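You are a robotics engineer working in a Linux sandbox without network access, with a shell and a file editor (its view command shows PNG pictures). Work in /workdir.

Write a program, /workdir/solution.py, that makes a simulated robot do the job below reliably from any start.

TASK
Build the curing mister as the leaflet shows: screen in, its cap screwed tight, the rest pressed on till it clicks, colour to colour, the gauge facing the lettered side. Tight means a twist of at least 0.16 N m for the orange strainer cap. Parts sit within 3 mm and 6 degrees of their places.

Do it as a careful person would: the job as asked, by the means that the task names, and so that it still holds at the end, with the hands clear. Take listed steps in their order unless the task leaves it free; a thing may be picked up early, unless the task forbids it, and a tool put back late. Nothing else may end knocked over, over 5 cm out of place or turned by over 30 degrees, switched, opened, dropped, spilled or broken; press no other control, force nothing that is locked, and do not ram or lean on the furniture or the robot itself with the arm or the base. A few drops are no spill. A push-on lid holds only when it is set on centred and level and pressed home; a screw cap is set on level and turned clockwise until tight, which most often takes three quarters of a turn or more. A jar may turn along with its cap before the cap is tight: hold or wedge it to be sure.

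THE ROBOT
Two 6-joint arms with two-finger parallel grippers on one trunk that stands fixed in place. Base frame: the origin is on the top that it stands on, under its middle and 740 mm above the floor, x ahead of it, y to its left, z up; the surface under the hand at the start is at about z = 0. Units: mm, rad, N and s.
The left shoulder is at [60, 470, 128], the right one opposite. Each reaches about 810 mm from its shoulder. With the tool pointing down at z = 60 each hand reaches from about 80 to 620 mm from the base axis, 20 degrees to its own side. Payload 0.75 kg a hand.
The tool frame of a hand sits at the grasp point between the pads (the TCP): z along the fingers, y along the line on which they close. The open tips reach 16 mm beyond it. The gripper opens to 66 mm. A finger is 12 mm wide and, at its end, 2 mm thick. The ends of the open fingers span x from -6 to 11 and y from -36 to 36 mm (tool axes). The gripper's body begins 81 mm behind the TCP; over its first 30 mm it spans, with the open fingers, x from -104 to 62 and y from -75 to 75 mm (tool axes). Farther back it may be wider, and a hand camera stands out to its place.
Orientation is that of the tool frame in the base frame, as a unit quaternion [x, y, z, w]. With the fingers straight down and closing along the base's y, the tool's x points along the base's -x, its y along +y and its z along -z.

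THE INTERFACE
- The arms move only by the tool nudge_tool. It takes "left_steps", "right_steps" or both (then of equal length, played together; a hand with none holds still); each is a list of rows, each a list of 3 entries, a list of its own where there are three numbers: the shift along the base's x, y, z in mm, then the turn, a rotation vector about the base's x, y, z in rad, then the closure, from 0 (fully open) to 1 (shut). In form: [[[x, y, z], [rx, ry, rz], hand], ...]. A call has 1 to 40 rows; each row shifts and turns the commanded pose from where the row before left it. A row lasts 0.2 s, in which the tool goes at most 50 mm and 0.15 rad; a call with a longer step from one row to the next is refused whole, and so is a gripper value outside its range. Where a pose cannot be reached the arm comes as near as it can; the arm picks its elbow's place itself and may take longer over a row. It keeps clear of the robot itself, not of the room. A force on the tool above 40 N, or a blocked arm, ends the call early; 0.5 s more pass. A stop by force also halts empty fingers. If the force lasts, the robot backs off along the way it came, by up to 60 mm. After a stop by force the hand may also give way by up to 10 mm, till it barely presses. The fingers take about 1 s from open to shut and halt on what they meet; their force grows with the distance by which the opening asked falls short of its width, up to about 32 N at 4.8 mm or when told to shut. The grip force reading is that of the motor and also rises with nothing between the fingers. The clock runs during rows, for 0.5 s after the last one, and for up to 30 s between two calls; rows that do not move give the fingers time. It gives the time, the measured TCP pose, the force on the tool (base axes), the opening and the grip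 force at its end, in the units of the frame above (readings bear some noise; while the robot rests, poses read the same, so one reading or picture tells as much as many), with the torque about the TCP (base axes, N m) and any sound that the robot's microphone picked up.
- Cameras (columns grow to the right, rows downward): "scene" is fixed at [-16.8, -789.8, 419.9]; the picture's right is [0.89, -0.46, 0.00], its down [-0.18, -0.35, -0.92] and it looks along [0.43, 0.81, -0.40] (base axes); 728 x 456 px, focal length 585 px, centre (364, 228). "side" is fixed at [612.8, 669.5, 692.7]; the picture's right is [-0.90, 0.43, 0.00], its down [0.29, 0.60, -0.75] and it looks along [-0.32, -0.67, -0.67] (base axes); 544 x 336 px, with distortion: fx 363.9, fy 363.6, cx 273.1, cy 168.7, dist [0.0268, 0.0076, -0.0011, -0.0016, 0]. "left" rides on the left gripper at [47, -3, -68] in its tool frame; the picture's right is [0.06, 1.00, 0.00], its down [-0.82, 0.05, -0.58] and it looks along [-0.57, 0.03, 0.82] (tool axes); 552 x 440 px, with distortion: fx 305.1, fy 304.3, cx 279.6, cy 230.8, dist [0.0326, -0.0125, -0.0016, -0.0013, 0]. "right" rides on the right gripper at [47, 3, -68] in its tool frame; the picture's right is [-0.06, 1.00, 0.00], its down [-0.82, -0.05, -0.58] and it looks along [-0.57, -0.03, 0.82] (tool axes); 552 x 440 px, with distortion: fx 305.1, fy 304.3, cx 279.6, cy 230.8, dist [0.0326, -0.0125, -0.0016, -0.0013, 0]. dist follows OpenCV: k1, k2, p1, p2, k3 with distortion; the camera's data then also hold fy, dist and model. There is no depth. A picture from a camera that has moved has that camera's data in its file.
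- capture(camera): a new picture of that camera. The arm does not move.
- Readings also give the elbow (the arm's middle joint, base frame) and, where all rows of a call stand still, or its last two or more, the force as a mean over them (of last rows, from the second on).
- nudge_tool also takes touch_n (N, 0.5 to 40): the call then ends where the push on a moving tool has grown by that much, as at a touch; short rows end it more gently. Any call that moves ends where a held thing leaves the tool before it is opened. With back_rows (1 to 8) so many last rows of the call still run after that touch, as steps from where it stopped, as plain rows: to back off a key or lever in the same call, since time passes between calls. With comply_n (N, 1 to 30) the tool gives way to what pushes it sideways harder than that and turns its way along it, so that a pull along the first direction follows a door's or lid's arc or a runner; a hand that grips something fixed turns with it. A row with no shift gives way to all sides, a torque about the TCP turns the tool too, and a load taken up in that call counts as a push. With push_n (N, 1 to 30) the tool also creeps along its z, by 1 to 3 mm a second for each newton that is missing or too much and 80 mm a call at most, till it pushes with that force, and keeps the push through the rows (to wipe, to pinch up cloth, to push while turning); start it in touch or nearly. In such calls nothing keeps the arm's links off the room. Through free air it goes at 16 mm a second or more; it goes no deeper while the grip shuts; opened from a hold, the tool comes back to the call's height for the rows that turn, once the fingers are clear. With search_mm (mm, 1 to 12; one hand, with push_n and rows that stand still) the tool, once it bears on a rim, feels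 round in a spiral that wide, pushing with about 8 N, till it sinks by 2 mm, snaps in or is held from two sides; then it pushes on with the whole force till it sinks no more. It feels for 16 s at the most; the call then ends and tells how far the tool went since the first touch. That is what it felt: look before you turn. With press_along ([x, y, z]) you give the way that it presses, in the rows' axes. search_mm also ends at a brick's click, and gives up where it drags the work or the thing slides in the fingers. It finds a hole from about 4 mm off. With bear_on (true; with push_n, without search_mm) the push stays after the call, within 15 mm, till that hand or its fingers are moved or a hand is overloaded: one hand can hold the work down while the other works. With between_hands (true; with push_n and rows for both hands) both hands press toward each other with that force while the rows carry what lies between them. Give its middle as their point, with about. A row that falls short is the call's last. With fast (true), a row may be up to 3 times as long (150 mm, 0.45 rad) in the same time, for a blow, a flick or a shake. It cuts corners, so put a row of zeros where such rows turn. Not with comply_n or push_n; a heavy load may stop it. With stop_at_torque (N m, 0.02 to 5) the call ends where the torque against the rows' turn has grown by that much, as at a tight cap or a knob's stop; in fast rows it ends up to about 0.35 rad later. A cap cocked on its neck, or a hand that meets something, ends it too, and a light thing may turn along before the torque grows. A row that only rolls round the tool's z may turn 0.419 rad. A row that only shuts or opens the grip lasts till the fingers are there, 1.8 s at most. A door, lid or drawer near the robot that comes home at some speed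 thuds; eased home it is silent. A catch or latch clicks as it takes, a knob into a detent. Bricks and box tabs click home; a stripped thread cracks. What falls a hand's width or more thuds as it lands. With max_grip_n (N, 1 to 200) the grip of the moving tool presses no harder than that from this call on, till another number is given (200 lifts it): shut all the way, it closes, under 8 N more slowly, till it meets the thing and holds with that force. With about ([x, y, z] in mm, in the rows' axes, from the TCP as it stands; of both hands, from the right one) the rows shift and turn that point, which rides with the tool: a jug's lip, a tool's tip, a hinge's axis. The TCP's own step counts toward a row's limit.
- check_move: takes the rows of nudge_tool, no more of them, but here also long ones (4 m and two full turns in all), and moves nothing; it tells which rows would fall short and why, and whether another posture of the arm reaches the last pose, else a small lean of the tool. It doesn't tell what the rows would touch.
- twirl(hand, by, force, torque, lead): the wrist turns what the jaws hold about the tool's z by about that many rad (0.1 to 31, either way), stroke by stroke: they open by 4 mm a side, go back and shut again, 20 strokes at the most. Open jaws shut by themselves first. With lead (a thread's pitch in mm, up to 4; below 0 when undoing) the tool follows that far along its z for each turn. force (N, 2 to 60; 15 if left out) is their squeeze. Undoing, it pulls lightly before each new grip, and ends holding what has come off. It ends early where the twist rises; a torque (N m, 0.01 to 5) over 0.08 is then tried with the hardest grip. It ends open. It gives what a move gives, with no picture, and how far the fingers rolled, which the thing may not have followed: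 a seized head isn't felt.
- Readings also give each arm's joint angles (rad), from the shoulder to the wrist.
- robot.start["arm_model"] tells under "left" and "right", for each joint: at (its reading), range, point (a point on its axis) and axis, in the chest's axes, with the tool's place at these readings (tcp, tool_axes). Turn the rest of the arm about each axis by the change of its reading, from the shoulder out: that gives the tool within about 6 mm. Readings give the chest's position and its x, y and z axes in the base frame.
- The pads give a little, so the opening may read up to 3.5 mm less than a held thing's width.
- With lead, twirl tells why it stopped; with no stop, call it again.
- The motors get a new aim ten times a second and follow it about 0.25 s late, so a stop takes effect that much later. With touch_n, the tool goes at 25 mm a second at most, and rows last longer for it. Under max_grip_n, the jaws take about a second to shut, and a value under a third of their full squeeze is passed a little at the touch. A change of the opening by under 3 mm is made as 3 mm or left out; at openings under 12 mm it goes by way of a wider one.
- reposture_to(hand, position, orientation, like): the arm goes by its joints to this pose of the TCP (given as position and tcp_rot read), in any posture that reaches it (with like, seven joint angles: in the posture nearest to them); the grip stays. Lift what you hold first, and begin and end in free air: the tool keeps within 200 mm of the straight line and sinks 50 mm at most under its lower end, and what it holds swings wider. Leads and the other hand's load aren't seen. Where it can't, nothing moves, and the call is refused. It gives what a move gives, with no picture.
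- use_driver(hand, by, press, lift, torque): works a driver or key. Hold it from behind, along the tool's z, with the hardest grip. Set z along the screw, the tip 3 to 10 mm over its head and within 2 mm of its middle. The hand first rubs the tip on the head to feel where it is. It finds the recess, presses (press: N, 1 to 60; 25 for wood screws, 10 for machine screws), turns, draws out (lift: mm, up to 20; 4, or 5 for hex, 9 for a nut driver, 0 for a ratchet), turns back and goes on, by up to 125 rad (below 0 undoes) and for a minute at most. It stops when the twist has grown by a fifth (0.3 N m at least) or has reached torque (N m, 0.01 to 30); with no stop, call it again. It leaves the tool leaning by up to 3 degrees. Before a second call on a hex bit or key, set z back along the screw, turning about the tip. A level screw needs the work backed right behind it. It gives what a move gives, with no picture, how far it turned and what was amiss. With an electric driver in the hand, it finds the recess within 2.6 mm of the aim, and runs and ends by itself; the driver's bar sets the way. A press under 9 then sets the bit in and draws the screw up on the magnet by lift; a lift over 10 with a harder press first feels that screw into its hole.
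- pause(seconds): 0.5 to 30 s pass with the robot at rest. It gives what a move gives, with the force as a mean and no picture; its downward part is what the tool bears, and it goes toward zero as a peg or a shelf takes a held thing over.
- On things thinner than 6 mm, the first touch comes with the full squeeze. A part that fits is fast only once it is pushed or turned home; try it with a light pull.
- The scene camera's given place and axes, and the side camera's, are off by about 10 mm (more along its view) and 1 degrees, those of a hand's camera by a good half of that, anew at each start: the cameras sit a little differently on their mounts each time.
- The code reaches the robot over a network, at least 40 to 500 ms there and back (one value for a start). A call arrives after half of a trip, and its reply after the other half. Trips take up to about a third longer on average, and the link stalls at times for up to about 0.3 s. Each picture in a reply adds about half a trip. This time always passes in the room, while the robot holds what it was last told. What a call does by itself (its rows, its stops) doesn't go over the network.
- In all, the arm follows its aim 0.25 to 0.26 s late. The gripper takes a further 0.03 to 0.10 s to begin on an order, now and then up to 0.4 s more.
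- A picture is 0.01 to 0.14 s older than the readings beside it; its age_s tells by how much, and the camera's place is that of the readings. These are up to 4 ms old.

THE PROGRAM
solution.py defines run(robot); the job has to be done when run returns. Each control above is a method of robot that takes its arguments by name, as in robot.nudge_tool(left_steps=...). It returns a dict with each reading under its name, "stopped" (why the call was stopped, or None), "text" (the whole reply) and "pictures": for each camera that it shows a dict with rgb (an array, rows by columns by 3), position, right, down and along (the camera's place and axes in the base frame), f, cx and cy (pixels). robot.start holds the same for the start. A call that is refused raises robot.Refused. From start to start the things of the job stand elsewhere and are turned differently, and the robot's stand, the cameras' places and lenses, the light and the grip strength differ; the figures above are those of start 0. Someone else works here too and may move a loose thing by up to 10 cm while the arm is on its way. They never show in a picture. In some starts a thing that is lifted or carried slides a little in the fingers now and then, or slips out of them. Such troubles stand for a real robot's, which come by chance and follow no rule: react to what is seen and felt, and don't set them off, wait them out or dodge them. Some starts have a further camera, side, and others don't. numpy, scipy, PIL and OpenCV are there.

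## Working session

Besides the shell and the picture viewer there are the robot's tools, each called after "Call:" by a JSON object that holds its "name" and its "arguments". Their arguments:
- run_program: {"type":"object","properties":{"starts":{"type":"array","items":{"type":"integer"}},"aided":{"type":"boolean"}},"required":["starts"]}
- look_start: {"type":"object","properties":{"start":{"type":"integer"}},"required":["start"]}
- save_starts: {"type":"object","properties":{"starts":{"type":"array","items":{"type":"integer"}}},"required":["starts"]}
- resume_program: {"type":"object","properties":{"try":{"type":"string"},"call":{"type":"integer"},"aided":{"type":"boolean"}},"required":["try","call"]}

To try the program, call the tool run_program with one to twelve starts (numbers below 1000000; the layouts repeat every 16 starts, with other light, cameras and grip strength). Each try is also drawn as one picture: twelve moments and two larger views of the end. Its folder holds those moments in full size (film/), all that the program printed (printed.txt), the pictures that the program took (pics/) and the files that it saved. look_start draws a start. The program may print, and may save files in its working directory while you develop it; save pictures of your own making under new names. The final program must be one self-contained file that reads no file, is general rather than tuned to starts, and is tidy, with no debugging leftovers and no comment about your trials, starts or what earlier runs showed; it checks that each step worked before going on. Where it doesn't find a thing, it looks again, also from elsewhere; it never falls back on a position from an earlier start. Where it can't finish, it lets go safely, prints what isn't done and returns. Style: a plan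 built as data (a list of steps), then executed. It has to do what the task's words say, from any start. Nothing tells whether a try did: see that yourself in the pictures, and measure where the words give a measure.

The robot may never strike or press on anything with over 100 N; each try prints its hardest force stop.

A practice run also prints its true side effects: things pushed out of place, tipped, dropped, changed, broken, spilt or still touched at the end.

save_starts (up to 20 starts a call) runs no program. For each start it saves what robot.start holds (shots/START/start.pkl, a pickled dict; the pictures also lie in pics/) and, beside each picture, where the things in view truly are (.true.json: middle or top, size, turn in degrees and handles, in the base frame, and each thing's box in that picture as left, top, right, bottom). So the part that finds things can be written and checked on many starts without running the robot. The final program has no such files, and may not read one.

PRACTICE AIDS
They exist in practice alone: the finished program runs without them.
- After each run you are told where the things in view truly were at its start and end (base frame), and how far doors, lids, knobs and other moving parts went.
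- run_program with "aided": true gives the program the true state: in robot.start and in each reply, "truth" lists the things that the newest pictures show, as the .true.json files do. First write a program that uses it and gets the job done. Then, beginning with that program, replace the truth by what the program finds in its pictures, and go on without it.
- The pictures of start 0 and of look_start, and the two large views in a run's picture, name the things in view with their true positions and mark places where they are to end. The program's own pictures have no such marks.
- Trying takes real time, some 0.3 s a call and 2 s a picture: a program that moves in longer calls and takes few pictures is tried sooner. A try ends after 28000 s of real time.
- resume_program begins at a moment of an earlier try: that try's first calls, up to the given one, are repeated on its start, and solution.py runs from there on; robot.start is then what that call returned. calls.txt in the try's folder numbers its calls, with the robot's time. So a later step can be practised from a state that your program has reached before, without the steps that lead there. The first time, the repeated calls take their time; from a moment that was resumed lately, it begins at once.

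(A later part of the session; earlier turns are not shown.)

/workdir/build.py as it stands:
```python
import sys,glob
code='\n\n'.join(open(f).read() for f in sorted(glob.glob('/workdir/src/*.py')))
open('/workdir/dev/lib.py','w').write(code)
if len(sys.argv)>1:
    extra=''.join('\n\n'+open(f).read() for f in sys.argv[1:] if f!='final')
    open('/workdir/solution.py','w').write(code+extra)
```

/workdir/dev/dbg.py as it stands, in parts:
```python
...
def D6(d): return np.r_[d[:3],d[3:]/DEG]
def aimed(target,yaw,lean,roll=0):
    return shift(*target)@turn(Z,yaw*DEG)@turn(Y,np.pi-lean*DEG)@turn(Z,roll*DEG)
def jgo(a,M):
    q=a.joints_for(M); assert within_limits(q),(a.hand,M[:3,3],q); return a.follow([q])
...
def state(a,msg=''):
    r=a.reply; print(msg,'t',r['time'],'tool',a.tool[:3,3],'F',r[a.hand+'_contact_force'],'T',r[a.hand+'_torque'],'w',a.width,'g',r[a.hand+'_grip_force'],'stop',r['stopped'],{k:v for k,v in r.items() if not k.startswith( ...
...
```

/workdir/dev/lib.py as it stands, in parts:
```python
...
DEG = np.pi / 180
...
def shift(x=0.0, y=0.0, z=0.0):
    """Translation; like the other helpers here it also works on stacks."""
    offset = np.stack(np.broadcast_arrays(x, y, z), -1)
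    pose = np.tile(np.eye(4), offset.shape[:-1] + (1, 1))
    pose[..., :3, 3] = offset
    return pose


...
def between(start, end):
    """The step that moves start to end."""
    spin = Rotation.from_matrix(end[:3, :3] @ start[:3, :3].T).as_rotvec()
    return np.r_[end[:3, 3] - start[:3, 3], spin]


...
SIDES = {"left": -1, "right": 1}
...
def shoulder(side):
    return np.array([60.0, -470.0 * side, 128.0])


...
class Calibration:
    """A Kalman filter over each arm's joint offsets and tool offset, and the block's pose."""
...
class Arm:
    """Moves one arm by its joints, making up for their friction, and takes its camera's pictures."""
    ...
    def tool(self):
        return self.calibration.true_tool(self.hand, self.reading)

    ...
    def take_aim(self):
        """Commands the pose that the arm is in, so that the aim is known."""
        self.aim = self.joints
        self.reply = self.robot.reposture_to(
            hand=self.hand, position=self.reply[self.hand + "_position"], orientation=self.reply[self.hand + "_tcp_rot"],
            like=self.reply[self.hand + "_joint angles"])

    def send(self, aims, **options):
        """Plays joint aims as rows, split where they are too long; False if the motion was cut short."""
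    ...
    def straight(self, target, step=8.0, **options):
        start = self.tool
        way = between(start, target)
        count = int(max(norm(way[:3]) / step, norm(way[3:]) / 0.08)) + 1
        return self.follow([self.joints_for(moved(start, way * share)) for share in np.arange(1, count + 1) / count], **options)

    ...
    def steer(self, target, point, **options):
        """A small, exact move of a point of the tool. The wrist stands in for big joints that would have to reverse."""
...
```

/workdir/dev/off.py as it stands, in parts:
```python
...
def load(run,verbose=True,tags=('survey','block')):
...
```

Call:
{"name": "run_program", "arguments": {"starts": [13]}}

```text
start 13: the program ran to its end; ended at 75 s after 52 calls; force stops 0; side effects: none; picture: runs/014_start13/film.png
truly, at the start (base frame, mm): mister block middle [360.0, 7.0, 36.0], turned -22.0 degrees; strainer screen middle [356.0, 431.0, 33.0], turned 161.0 degrees; red riser middle [531.0, -247.0, 16.0], turned 83.0 degrees; red nozzle middle [326.0, -336.0, 21.0], turned -48.0 degrees; red tap knob middle [164.0, -260.0, 14.0], turned 25.0 degrees; yellow riser middle [413.0, -315.0, 64.0], turned -90.0 degrees; yellow nozzle middle [497.0, -355.0, 21.0], turned -103.0 degrees; yellow tap knob middle [229.0, -167.0, 26.0], turned 44.0 degrees; green riser middle [413.0, -245.0, 76.0], turned -90.0 degrees; green nozzle middle [335.0, -297.0, 21.0], turned -121.0 degrees; green tap knob middle [257.0, -318.0, 26.0], turned 69.0 degrees; pressure gauge middle [434.0, 342.0, 22.0], turned -179.0 degrees; blue hose tail middle [496.0, 339.0, 22.0], turned -133.0 degrees; black drain cap middle [284.0, 359.0, 22.0], turned 127.0 degrees; orange strainer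 cap middle [208.0, 315.0, 33.0], turned -119.0 degrees; mister ware board middle [353.0, 50.0, 12.0], turned -90.0 degrees
truly, at the end (base frame, mm): mister block middle [360.0, 7.0, 36.0], turned -22.0 degrees; strainer screen middle [356.0, 431.0, 33.0], turned 161.0 degrees; red riser middle [531.0, -247.0, 16.0], turned 83.0 degrees; red nozzle middle [326.0, -336.0, 21.0], turned -48.0 degrees; red tap knob middle [164.0, -260.0, 14.0], turned 25.0 degrees; yellow riser middle [413.0, -315.0, 64.0], turned -90.0 degrees; yellow nozzle middle [497.0, -355.0, 21.0], turned -103.0 degrees; yellow tap knob middle [229.0, -167.0, 26.0], turned 44.0 degrees; green riser middle [413.0, -245.0, 76.0], turned -90.0 degrees; green nozzle middle [335.0, -297.0, 21.0], turned -121.0 degrees; green tap knob middle [257.0, -318.0, 26.0], turned 69.0 degrees; pressure gauge middle [434.0, 342.0, 22.0], turned -179.0 degrees; blue hose tail middle [496.0, 339.0, 22.0], turned -133.0 degrees; black drain cap middle [284.0, 359.0, 22.0], turned 127.0 degrees; orange strainer cap middle [208.0, 315.0, 33.0], turned -119.0 degrees; mister ware board middle [353.0, 50.0, 12.0], turned -90.0 degrees
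6 -0.04  0.04]
elbow [292.5, -46.1, 187.1] [-0.415, 0.907, 0.03, 0.068] [1.084, 0.333, 1.262, -0.035, 1.401, 0.227] [ 0.11 -0.55 -0.33 -0.06  0.07  0.04]
elbow [292.3, -46.4, 186.0] [-0.415, 0.907, 0.03, 0.067] [1.084, 0.333, 1.264, -0.035, 1.401, 0.227] [ 0.11 -0.55 -0.29 -0.06  0.07  0.04]
elbow [291.8, -47.6, 185.5] [-0.415, 0.907, 0.028, 0.065] [1.084, 0.335, 1.265, -0.035, 1.405, 0.227] [ 0.11 -0.67 -0.2  -0.06 -0.16  0.04]
elbow [291.6, -47.5, 185.3] [-0.415, 0.907, 0.027, 0.065] [1.084, 0.335, 1.265, -0.037, 1.405, 0.229] [ 0.11 -0.67 -0.05  0.06 -0.16 -0.08]
elbow [291.4, -47.8, 184.3] [-0.416, 0.907, 0.027, 0.064] [1.084, 0.335, 1.269, -0.037, 1.405, 0.229] [ 0.11 -0.67 -0.13  0.06 -0.16 -0.08]
elbow [291.4, -47.9, 183.9] [-0.416, 0.907, 0.027, 0.064] [1.084, 0.335, 1.269, -0.037, 1.403, 0.229] [ 0.11 -0.67  0.02  0.06 -0.04 -0.08]
slow [289.2, -47.7, 181.9] [-0.419, 0.905, 0.026, 0.061] [1.086, 0.335, 1.276, -0.031, 1.401, 0.222] [ 0.4  -0.67 -0.38 -0.29  0.07  0.33]
slow [285.7, -46.2, 181.7] [-0.423, 0.904, 0.025, 0.062] [1.096, 0.335, 1.276, -0.035, 1.403, 0.225] [ 0.23 -0.67 -0.38 -0.06 -0.04  0.15]
slow [283.2, -45.0, 181.5] [-0.425, 0.903, 0.026, 0.061] [1.101, 0.335, 1.276, -0.035, 1.403, 0.225] [ 0.34 -0.67 -0.38 -0.06 -0.04  0.15]
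slow [280.4, -43.6, 181.3] [-0.428, 0.901, 0.026, 0.061] [1.108, 0.335, 1.276, -0.035, 1.401, 0.225] [ 0.34 -0.67 -0.38 -0.06  0.07  0.15]
slow [276.9, -41.7, 181.1] [-0.431, 0.9, 0.026, 0.061] [1.115, 0.335, 1.278, -0.035, 1.401, 0.225] [ 0.34 -0.67 -0.49 -0.06  0.07  0.15]
slow [272.8, -39.5, 180.9] [-0.433, 0.899, 0.026, 0.06] [1.126, 0.335, 1.278, -0.035, 1.401, 0.229] [ 0.11 -0.67 -0.49 -0.06  0.07 -0.08]
rep [297.8, -50.7, 193.2] [-0.433, 0.899, 0.021, 0.055] [1.066, 0.351, 1.211, -0.03, 1.466, 0.169] [ 3.54 -1.58  3.35 -0.34 -3.65  3.36]
rep [298.5, -50.3, 193.9] [-0.434, 0.9, 0.017, 0.049] [1.066, 0.367, 1.185, -0.028, 1.491, 0.168] [ 3.54 -2.5   4.84 -0.46 -5.08  3.42]
rep [298.6, -50.1, 193.6] [-0.434, 0.9, 0.017, 0.049] [1.066, 0.367, 1.185, -0.028, 1.492, 0.168] [ 3.54 -2.5   4.84 -0.46 -5.14  3.42]
rep [298.7, -50.0, 193.7] [-0.434, 0.9, 0.017, 0.049] [1.066, 0.368, 1.183, -0.028, 1.492, 0.168] [ 3.54 -2.56  4.95 -0.46 -5.14  3.42]
rep [298.8, -49.6, 193.4] [-0.434, 0.9, 0.017, 0.049] [1.066, 0.37, 1.182, -0.028, 1.492, 0.168] [ 3.54 -2.67  5.01 -0.46 -5.14  3.42]
rep [299.0, -49.1, 193.8] [-0.434, 0.9, 0.017, 0.049] [1.066, 0.372, 1.176, -0.028, 1.494, 0.168] [ 3.54 -2.79  5.35 -0.46 -5.25  3.42]
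```

```bash
cd /workdir && cat runs/014_start13/printed.txt | cut -c1-170
```

```text
zero [298.2, -51.3, 189.3] [-0.42, 0.904, 0.031, 0.07] [1.066, 0.325, 1.269, -0.033, 1.4, 0.201] [ 0.14 -0.09 -1.48 -0.17  0.13 -0.47]
zero [298.2, -50.8, 189.5] [-0.42, 0.904, 0.031, 0.07] [1.068, 0.325, 1.267, -0.033, 1.4, 0.201] [ 0.03 -0.09 -1.36 -0.17  0.13 -0.47]
zero [298.3, -50.6, 189.5] [-0.42, 0.904, 0.031, 0.07] [1.068, 0.326, 1.267, -0.033, 1.4, 0.201] [ 0.03 -0.15 -1.36 -0.17  0.13 -0.47]
zero [298.3, -50.4, 189.6] [-0.42, 0.904, 0.031, 0.071] [1.068, 0.326, 1.265, -0.033, 1.4, 0.201] [ 0.03 -0.15 -1.25 -0.17  0.13 -0.47]
zero [298.6, -50.4, 189.6] [-0.42, 0.904, 0.031, 0.071] [1.068, 0.326, 1.265, -0.033, 1.4, 0.201] [ 0.03 -0.15 -1.25 -0.17  0.13 -0.47]
pause [298.7, -50.0, 189.6] [-0.42, 0.904, 0.031, 0.071] [1.068, 0.326, 1.264, -0.033, 1.398, 0.201] [ 0.03 -0.15 -1.19 -0.17  0.25 -0.47]
pause [298.6, -49.9, 189.6] [-0.42, 0.904, 0.032, 0.072] [1.068, 0.328, 1.264, -0.035, 1.398, 0.201] [ 0.03 -0.27 -1.19 -0.06  0.25 -0.47]
roll [298.7, -49.8, 189.6] [-0.42, 0.904, 0.032, 0.072] [1.068, 0.328, 1.264, -0.035, 1.398, 0.201] [ 0.03 -0.27 -1.19 -0.06  0.25 -0.27]
roll [298.7, -49.7, 189.6] [-0.421, 0.904, 0.032, 0.072] [1.068, 0.328, 1.264, -0.035, 1.398, 0.197] [ 0.03 -0.27 -1.19 -0.06  0.25  0.16]
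roll [298.8, -49.6, 189.8] [-0.42, 0.904, 0.031, 0.072] [1.068, 0.328, 1.262, -0.035, 1.398, 0.202] [ 0.03 -0.27 -1.08 -0.06  0.25  0.07]
roll [299.2, -48.7, 191.0] [-0.419, 0.904, 0.033, 0.073] [1.068, 0.328, 1.257, -0.035, 1.398, 0.202] [ 0.03 -0.27 -0.79 -0.06  0.25  0.27]
roll [299.3, -48.6, 191.4] [-0.419, 0.904, 0.033, 0.074] [1.068, 0.328, 1.255, -0.035, 1.4, 0.202] [ 0.03 -0.27 -0.68 -0.06  0.13  0.47]
roll [299.4, -48.5, 191.5] [-0.419, 0.904, 0.033, 0.074] [1.068, 0.33, 1.255, -0.035, 1.4, 0.202] [ 0.03 -0.38 -0.68 -0.06  0.13  0.67]
roll [299.5, -48.5, 191.5] [-0.413, 0.907, 0.034, 0.074] [1.068, 0.33, 1.255, -0.033, 1.4, 0.216] [ 0.03 -0.38 -0.68 -0.17  0.13  0.07]
roll [299.5, -48.5, 191.3] [-0.413, 0.907, 0.034, 0.074] [1.068, 0.33, 1.255, -0.035, 1.4, 0.216] [ 0.03 -0.38 -0.68 -0.06  0.13  0.27]
roll [299.5, -48.5, 191.2] [-0.413, 0.907, 0.033, 0.073] [1.068, 0.33, 1.255, -0.035, 1.4, 0.216] [ 0.03 -0.38 -0.68 -0.06  0.13  0.47]
roll [299.5, -48.5, 191.2] [-0.41, 0.908, 0.034, 0.073] [1.068, 0.33, 1.255, -0.035, 1.4, 0.222] [ 0.03 -0.38 -0.68 -0.06  0.13  0.33]
waist [299.6, -48.5, 191.2] [-0.41, 0.909, 0.034, 0.073] [1.068, 0.33, 1.255, -0.033, 1.4, 0.223] [ 0.13 -0.38 -0.68 -0.17  0.13  0.27]
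waist [299.6, -48.4, 191.2] [-0.409, 0.909, 0.034, 0.073] [1.068, 0.33, 1.255, -0.033, 1.4, 0.225] [ 0.23 -0.38 -0.68 -0.17  0.13  0.15]
waist [298.6, -47.9, 191.3] [-0.409, 0.909, 0.034, 0.073] [1.07, 0.33, 1.255, -0.033, 1.4, 0.229] [ 0.22 -0.38 -0.68 -0.17  0.13 -0.08]
waist [298.6, -47.8, 191.4] [-0.409, 0.909, 0.035, 0.073] [1.07, 0.33, 1.253, -0.033, 1.4, 0.229] [ 0.32 -0.38 -0.56 -0.17  0.13 -0.08]
waist [297.4, -46.8, 191.7] [-0.41, 0.908, 0.034, 0.075] [1.075, 0.33, 1.253, -0.037, 1.4, 0.229] [ 0.13 -0.38 -0.56  0.06  0.13 -0.08]
waist [297.0, -46.4, 191.8] [-0.411, 0.908, 0.034, 0.075] [1.075, 0.332, 1.253, -0.037, 1.4, 0.229] [ 0.23 -0.5  -0.56  0.06  0.13 -0.08]
waist [295.7, -45.6, 191.5] [-0.412, 0.907, 0.033, 0.075] [1.079, 0.332, 1.251, -0.038, 1.4, 0.229] [ 0.1  -0.5  -0.45  0.12  0.13 -0.08]
waist [295.6, -45.5, 191.5] [-0.412, 0.907, 0.033, 0.075] [1.079, 0.332, 1.251, -0.038, 1.4, 0.229] [ 0.2  -0.5  -0.45  0.12  0.13 -0.08]
waist [294.8, -45.0, 191.6] [-0.414, 0.907, 0.034, 0.073] [1.08, 0.332, 1.251, -0.033, 1.4, 0.225] [ 0.24 -0.5  -0.45 -0.17  0.13  0.15]
waist [294.7, -45.1, 191.1] [-0.414, 0.907, 0.034, 0.073] [1.08, 0.333, 1.251, -0.033, 1.401, 0.225] [ 0.34 -0.55 -0.45 -0.17  0.07  0.15]
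elbow [294.5, -44.9, 191.1] [-0.414, 0.907, 0.034, 0.073] [1.08, 0.333, 1.25, -0.033, 1.401, 0.225] [ 0.34 -0.55 -0.24 -0.17  0.07  0.15]
elbow [294.4, -44.7, 190.8] [-0.415, 0.906, 0.034, 0.072] [1.08, 0.333, 1.25, -0.033, 1.401, 0.225] [ 0.34 -0.55 -0.09 -0.17  0.07  0.15]
elbow [293.6, -44.6, 190.4] [-0.415, 0.906, 0.034, 0.072] [1.082, 0.333, 1.251, -0.035, 1.401, 0.227] [ 0.23 -0.55  0.   -0.06  0.07  0.04]
elbow [293.3, -44.7, 190.1] [-0.415, 0.906, 0.034, 0.071] [1.082, 0.333, 1.251, -0.035, 1.403, 0.227] [ 0.23 -0.55  0.15 -0.06 -0.04  0.04]
elbow [292.5, -46.1, 187.1] [-0.415, 0.907, 0.03, 0.068] [1.084, 0.333, 1.262, -0.035, 1.401, 0.227] [ 0.11 -0.55 -0.33 -0.06  0.07  0.04]
elbow [292.3, -46.4, 186.0] [-0.415, 0.907, 0.03, 0.067] [1.084, 0.333, 1.264, -0.035, 1.401, 0.227] [ 0.11 -0.55 -0.29 -0.06  0.07  0.04]
elbow [291.8, -47.6, 185.5] [-0.415, 0.907, 0.028, 0.065] [1.084, 0.335, 1.265, -0.035, 1.405, 0.227] [ 0.11 -0.67 -0.2  -0.06 -0.16  0.04]
elbow [291.6, -47.5, 185.3] [-0.415, 0.907, 0.027, 0.065] [1.084, 0.335, 1.265, -0.037, 1.405, 0.229] [ 0.11 -0.67 -0.05  0.06 -0.16 -0.08]
elbow [291.4, -47.8, 184.3] [-0.416, 0.907, 0.027, 0.064] [1.084, 0.335, 1.269, -0.037, 1.405, 0.229] [ 0.11 -0.67 -0.13  0.06 -0.16 -0.08]
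elbow [291.4, -47.9, 183.9] [-0.416, 0.907, 0.027, 0.064] [1.084, 0.335, 1.269, -0.037, 1.403, 0.229] [ 0.11 -0.67  0.02  0.06 -0.04 -0.08]
slow [289.2, -47.7, 181.9] [-0.419, 0.905, 0.026, 0.061] [1.086, 0.335, 1.276, -0.031, 1.401, 0.222] [ 0.4  -0.67 -0.38 -0.29  0.07  0.33]
slow [285.7, -46.2, 181.7] [-0.423, 0.904, 0.025, 0.062] [1.096, 0.335, 1.276, -0.035, 1.403, 0.225] [ 0.23 -0.67 -0.38 -0.06 -0.04  0.15]
slow [283.2, -45.0, 181.5] [-0.425, 0.903, 0.026, 0.061] [1.101, 0.335, 1.276, -0.035, 1.403, 0.225] [ 0.34 -0.67 -0.38 -0.06 -0.04  0.15]
slow [280.4, -43.6, 181.3] [-0.428, 0.901, 0.026, 0.061] [1.108, 0.335, 1.276, -0.035, 1.401, 0.225] [ 0.34 -0.67 -0.38 -0.06  0.07  0.15]
slow [276.9, -41.7, 181.1] [-0.431, 0.9, 0.026, 0.061] [1.115, 0.335, 1.278, -0.035, 1.401, 0.225] [ 0.34 -0.67 -0.49 -0.06  0.07  0.15]
slow [272.8, -39.5, 180.9] [-0.433, 0.899, 0.026, 0.06] [1.126, 0.335, 1.278, -0.035, 1.401, 0.229] [ 0.11 -0.67 -0.49 -0.06  0.07 -0.08]
rep [297.8, -50.7, 193.2] [-0.433, 0.899, 0.021, 0.055] [1.066, 0.351, 1.211, -0.03, 1.466, 0.169] [ 3.54 -1.58  3.35 -0.34 -3.65  3.36]
rep [298.5, -50.3, 193.9] [-0.434, 0.9, 0.017, 0.049] [1.066, 0.367, 1.185, -0.028, 1.491, 0.168] [ 3.54 -2.5   4.84 -0.46 -5.08  3.42]
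rep [298.6, -50.1, 193.6] [-0.434, 0.9, 0.017, 0.049] [1.066, 0.367, 1.185, -0.028, 1.492, 0.168] [ 3.54 -2.5   4.84 -0.46 -5.14  3.42]
rep [298.7, -50.0, 193.7] [-0.434, 0.9, 0.017, 0.049] [1.066, 0.368, 1.183, -0.028, 1.492, 0.168] [ 3.54 -2.56  4.95 -0.46 -5.14  3.42]
rep [298.8, -49.6, 193.4] [-0.434, 0.9, 0.017, 0.049] [1.066, 0.37, 1.182, -0.028, 1.492, 0.168] [ 3.54 -2.67  5.01 -0.46 -5.14  3.42]
rep [299.0, -49.1, 193.8] [-0.434, 0.9, 0.017, 0.049] [1.066, 0.372, 1.176, -0.028, 1.494, 0.168] [ 3.54 -2.79  5.35 -0.46 -5.25  3.42]
```

```bash
cd /workdir && cat > dev/exp7.py <<'E'
def body(robot):
    cal=Calibration(); arms={h:Arm(robot,h,cal) for h in SIDES}; R=[]; rng=np.random.default_rng(3)
    for h,a in arms.items(): a.take_aim(); jgo(a,aimed((250,-400*a.side,280),0,0))
    h='right'; a=arms[h]; send=a.send; mode=[0]
    def logged(aims,**k):
        e=np.eye(6)[5]*DEG*1.5; aims=list(aims)
        if mode[0]==1: aims=aims[:-1]+[aims[-1]+e,aims[-1]-e,aims[-1],aims[-1]]
        if mode[0]==2: aims=aims[:-1]+[aims[-1]+e,aims[-1]-e]*3+[aims[-1],aims[-1]]
        q0=a.joints; r=send(aims,**k); R.append(dict(h=a.hand,mode=mode[0],aims=np.array(aims),q0=q0,q=a.joints,T=a.reading,ja=a.reply[a.hand+'_joint angles'],lag=a.lag.state.copy())); return r
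    a.send=logged
    for k,(d,z,lean) in enumerate(((500,170,10),(640,170,40))):
      for m in (0,1,2):
        mode[0]=m; b=60*a.side; p=np.r_[shoulder(a.side)[:2]+d*np.array([np.cos(b*DEG),np.sin(b*DEG)]),z]
        M=aimed(p,b+10,lean); jgo(a,shift(z=60)@M); a.straight(shift(z=25)@M); E=[]
        for dz in np.arange(20,-25,-3):
            M=shift(*(rng.normal(size=2)*.7),0)@M; T=shift(z=dz)@M
            a.steer(T,a.tool[:3,3]); E.append(D6(between(a.tool,T)))
        print(k,m,'rms',np.sqrt((np.array(E)[2:]**2).mean(0)),'g',a.lag.state[:,1])
    pickle.dump(R,open('sid.pkl','wb'))
E
python3 build.py dev/dbg.py dev/exp7.py && python3 -c "import solution; solution.run"
```

```text
(no output)
```

Call:
{"name": "run_program", "arguments": {"starts": [13]}}

```text
start 13: the program ran to its end; ended at 216 s after 106 calls; force stops 0; side effects: none; picture: runs/015_start13/film.png
truly, at the start (base frame, mm): mister block middle [360.0, 7.0, 36.0], turned -22.0 degrees; strainer screen middle [356.0, 431.0, 33.0], turned 161.0 degrees; red riser middle [531.0, -247.0, 16.0], turned 83.0 degrees; red nozzle middle [326.0, -336.0, 21.0], turned -48.0 degrees; red tap knob middle [164.0, -260.0, 14.0], turned 25.0 degrees; yellow riser middle [413.0, -315.0, 64.0], turned -90.0 degrees; yellow nozzle middle [497.0, -355.0, 21.0], turned -103.0 degrees; yellow tap knob middle [229.0, -167.0, 26.0], turned 44.0 degrees; green riser middle [413.0, -245.0, 76.0], turned -90.0 degrees; green nozzle middle [335.0, -297.0, 21.0], turned -121.0 degrees; green tap knob middle [257.0, -318.0, 26.0], turned 69.0 degrees; pressure gauge middle [434.0, 342.0, 22.0], turned -179.0 degrees; blue hose tail middle [496.0, 339.0, 22.0], turned -133.0 degrees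; black drain cap middle [284.0, 359.0, 22.0], turned 127.0 degrees; orange strainer cap middle [208.0, 315.0, 33.0], turned -119.0 degrees; mister ware board middle [353.0, 50.0, 12.0], turned -90.0 degrees
truly, at the end (base frame, mm): mister block middle [360.0, 7.0, 36.0], turned -22.0 degrees; strainer screen middle [356.0, 431.0, 33.0], turned 161.0 degrees; red riser middle [531.0, -247.0, 16.0], turned 83.0 degrees; red nozzle middle [326.0, -336.0, 21.0], turned -48.0 degrees; red tap knob middle [164.0, -260.0, 14.0], turned 25.0 degrees; yellow riser middle [413.0, -315.0, 64.0], turned -90.0 degrees; yellow nozzle middle [497.0, -355.0, 21.0], turned -103.0 degrees; yellow tap knob middle [229.0, -167.0, 26.0], turned 44.0 degrees; green riser middle [413.0, -245.0, 76.0], turned -90.0 degrees; green nozzle middle [335.0, -297.0, 21.0], turned -121.0 degrees; green tap knob middle [257.0, -318.0, 26.0], turned 69.0 degrees; pressure gauge middle [434.0, 342.0, 22.0], turned -179.0 degrees; blue hose tail middle [496.0, 339.0, 22.0], turned -133.0 degrees; black drain cap middle [284.0, 359.0, 22.0], turned 127.0 degrees; orange strainer cap middle [208.0, 315.0, 33.0], turned -119.0 degrees; mister ware board middle [353.0, 50.0, 12.0], turned -90.0 degrees
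0 0 rms [0.94 1.41 1.39 0.29 0.34 0.25] g [1.1  0.79 0.93 0.64 0.48 0.52]
0 1 rms [0.83 0.5  1.53 0.23 0.21 0.3 ] g [1.09 0.62 0.73 0.4  0.45 0.41]
0 2 rms [0.86 0.79 1.19 0.22 0.29 0.22] g [0.87 0.67 0.4  0.4  0.4  0.4 ]
1 0 rms [0.64 0.67 1.63 0.24 0.38 0.37] g [0.55 0.86 1.   0.69 0.61 0.73]
1 1 rms [0.91 0.83 1.94 0.34 0.26 0.26] g [0.57 0.63 1.24 0.41 0.4  0.46]
1 2 rms [0.52 0.82 1.42 0.29 0.23 0.33] g [0.57 0.58 0.8  0.4  0.4  0.4 ]
```

```bash
cd /workdir && cat > dev/sid5.py <<'E'
from off import *
R=pickle.load(open(f'/workdir/runs/015_start13/sid.pkl','rb'))
p=None
for i,r in enumerate(R):
    ja=np.delete(r['ja'],2); a=r['aims'][-1]
    if p is not None and (3<i<13 or 20<i<30 or 88<i<100): print(r['mode'],'daim',(a-p['aims'][-1])/DEG,'dq',(ja-np.delete(p['ja'],2))/DEG,'lag',(a-ja)/DEG)
    p=r
E
cd dev; python3 sid5.py
```

```text
0 daim [ 0.   -2.28  0.45 -0.4  -1.15  0.47] dq [-0.11 -0.29  0.52  0.   -1.32  0.  ] lag [-0.11 -2.33 -0.3  -0.21 -0.07  0.37]
0 daim [ 0.   -0.21  0.92  0.7  -0.23 -0.49] dq [ 0.   -0.52  1.49  0.23 -0.57  0.  ] lag [-0.11 -2.03 -0.87  0.27  0.27 -0.12]
0 daim [ 0.79  2.63 -1.65 -0.59  0.01  0.75] dq [ 0.4   1.09 -2.01 -0.23  0.17  0.4 ] lag [ 0.28 -0.49 -0.51 -0.09  0.1   0.23]
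0 daim [ 0.   -2.23  2.13 -0.05 -0.62 -0.49] dq [ 0.   -0.23  1.09  0.   -0.17 -0.69] lag [ 0.28 -2.49  0.53 -0.14 -0.35  0.43]
0 daim [ 0.   -0.33  1.47 -0.21 -1.08  0.8 ] dq [ 0.11 -0.34  1.83 -0.4  -1.09  1.09] lag [ 0.17 -2.48  0.17  0.05 -0.34  0.14]
0 daim [ 0.    0.    0.44  0.55 -0.72 -0.56] dq [ 0.   -0.11  0.46  0.63 -0.74 -0.29] lag [ 0.17 -2.37  0.15 -0.04 -0.32 -0.14]
0 daim [ 0.    0.    0.65 -0.69 -0.88 -0.12] dq [ 0.06 -0.11  0.92 -0.8  -0.97 -0.34] lag [ 0.11 -2.25 -0.12  0.08 -0.23  0.08]
0 daim [ 0.    2.11  0.   -0.1  -0.12  0.59] dq [ 0.    0.    0.29  0.   -0.23  0.34] lag [ 0.11 -0.14 -0.4  -0.03 -0.11  0.33]
0 daim [ 0.    0.51  0.   -0.01 -0.54 -0.  ] dq [ 0.    0.4   0.    0.   -0.29  0.06] lag [ 0.11 -0.03 -0.4  -0.03 -0.36  0.27]
1 daim [ 0.    0.    0.73  0.4  -0.7  -0.52] dq [ 0.11  0.    0.69  0.74 -0.46 -0.8 ] lag [-0.06 -0.63  0.05 -0.18 -0.27  0.42]
1 daim [ 0.    0.    0.49 -0.02 -0.62  0.72] dq [-0.11  0.    0.92  0.06 -0.92  0.63] lag [ 0.05 -0.63 -0.38 -0.26  0.02  0.51]
1 daim [ 0.   -1.63  0.69  0.18 -0.42 -0.33] dq [ 0.   -0.11  0.8   0.   -0.4  -0.4 ] lag [ 0.05 -2.15 -0.49 -0.07  0.    0.58]
1 daim [ 0.    0.    0.06  0.04 -0.42  0.16] dq [ 0.    0.    0.    0.   -0.4   0.46] lag [ 0.05 -2.15 -0.43 -0.03 -0.02  0.28]
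1 daim [ 0.    0.    0.69  0.13 -0.56 -0.44] dq [ 0.   -0.11  0.29  0.23 -0.29 -0.57] lag [ 0.05 -2.03 -0.02 -0.13 -0.29  0.42]
1 daim [ 0.    0.    1.04 -0.18 -0.91  0.3 ] dq [ 0.    0.    0.8  -0.29 -0.8   0.52] lag [ 0.05 -2.03  0.21 -0.02 -0.39  0.2 ]
1 daim [ 0.    0.    0.97  0.19 -1.2  -0.34] dq [ 0.   -0.06  1.2   0.4  -1.32 -0.63] lag [ 0.05 -1.97 -0.03 -0.23 -0.28  0.49]
1 daim [ 0.    1.75  0.   -0.3  -0.25  0.36] dq [ 0.    0.29  0.   -0.4  -0.23  0.69] lag [ 0.05 -0.51 -0.03 -0.13 -0.29  0.17]
1 daim [ 0.    0.    0.61  0.14 -0.56 -0.57] dq [ 0.    0.    0.8   0.17 -0.74 -0.74] lag [ 0.05 -0.51 -0.22 -0.16 -0.11  0.34]
2 daim [ 0.    0.    0.25  0.2  -0.24  0.35] dq [ 0.    0.    0.4   0.23 -0.4   0.69] lag [ 0.11 -2.78 -0.04 -0.05 -0.18  0.35]
2 daim [ 0.   -0.18  0.96  0.16 -0.76 -0.85] dq [ 0.06 -0.11  0.63  0.11 -0.17 -1.09] lag [ 0.05 -2.85  0.29 -0.01 -0.77  0.59]
2 daim [ 0.   -0.17  1.    0.29 -1.25  0.24] dq [ 0.   -0.11  1.09  0.34 -1.6   0.23] lag [ 0.05 -2.9   0.21 -0.06 -0.42  0.61]
2 daim [ 0.    0.    0.34 -0.67  0.24  0.26] dq [ 0.   -0.11  0.17 -0.74  0.29  0.17] lag [ 0.05 -2.78  0.38  0.02 -0.46  0.7 ]
2 daim [ 0.    1.94  0.34  0.51 -0.84 -0.36] dq [ 0.    0.34  0.52  0.74 -0.86 -0.46] lag [ 0.05 -1.19  0.2  -0.21 -0.45  0.8 ]
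2 daim [ 0.    0.22  0.   -0.18 -0.31  0.16] dq [ 0.    0.06  0.23 -0.34 -0.52  0.46] lag [ 0.05 -1.03 -0.03 -0.05 -0.24  0.5 ]
2 daim [ 0.    0.29  0.25  1.06 -0.25 -0.97] dq [ 0.    0.    0.29  0.97 -0.29 -0.57] lag [ 0.05 -0.74 -0.07  0.03 -0.21  0.11]
2 daim [ 0.    0.36  0.23  0.21 -0.23 -0.61] dq [ 0.    0.63  0.    0.52  0.   -1.32] lag [ 0.05 -1.01  0.15 -0.27 -0.44  0.82]
2 daim [ 0.    0.    0.51 -0.36 -0.85  0.68] dq [ 0.    0.    0.52 -0.63 -1.03  1.09] lag [ 0.05 -1.01  0.15  0.   -0.25  0.41]
2 daim [ 0.    0.16  0.37  0.32 -0.27 -0.58] dq [ 0.    0.11  0.46  0.29 -0.17 -0.46] lag [ 0.05 -0.97  0.06  0.03 -0.35  0.29]
2 daim [ 0.    0.23  0.   -0.51 -0.58  0.35] dq [ 0.    0.29 -0.17 -0.57 -0.34  0.17] lag [ 0.05 -1.02  0.23  0.09 -0.58  0.47]
```

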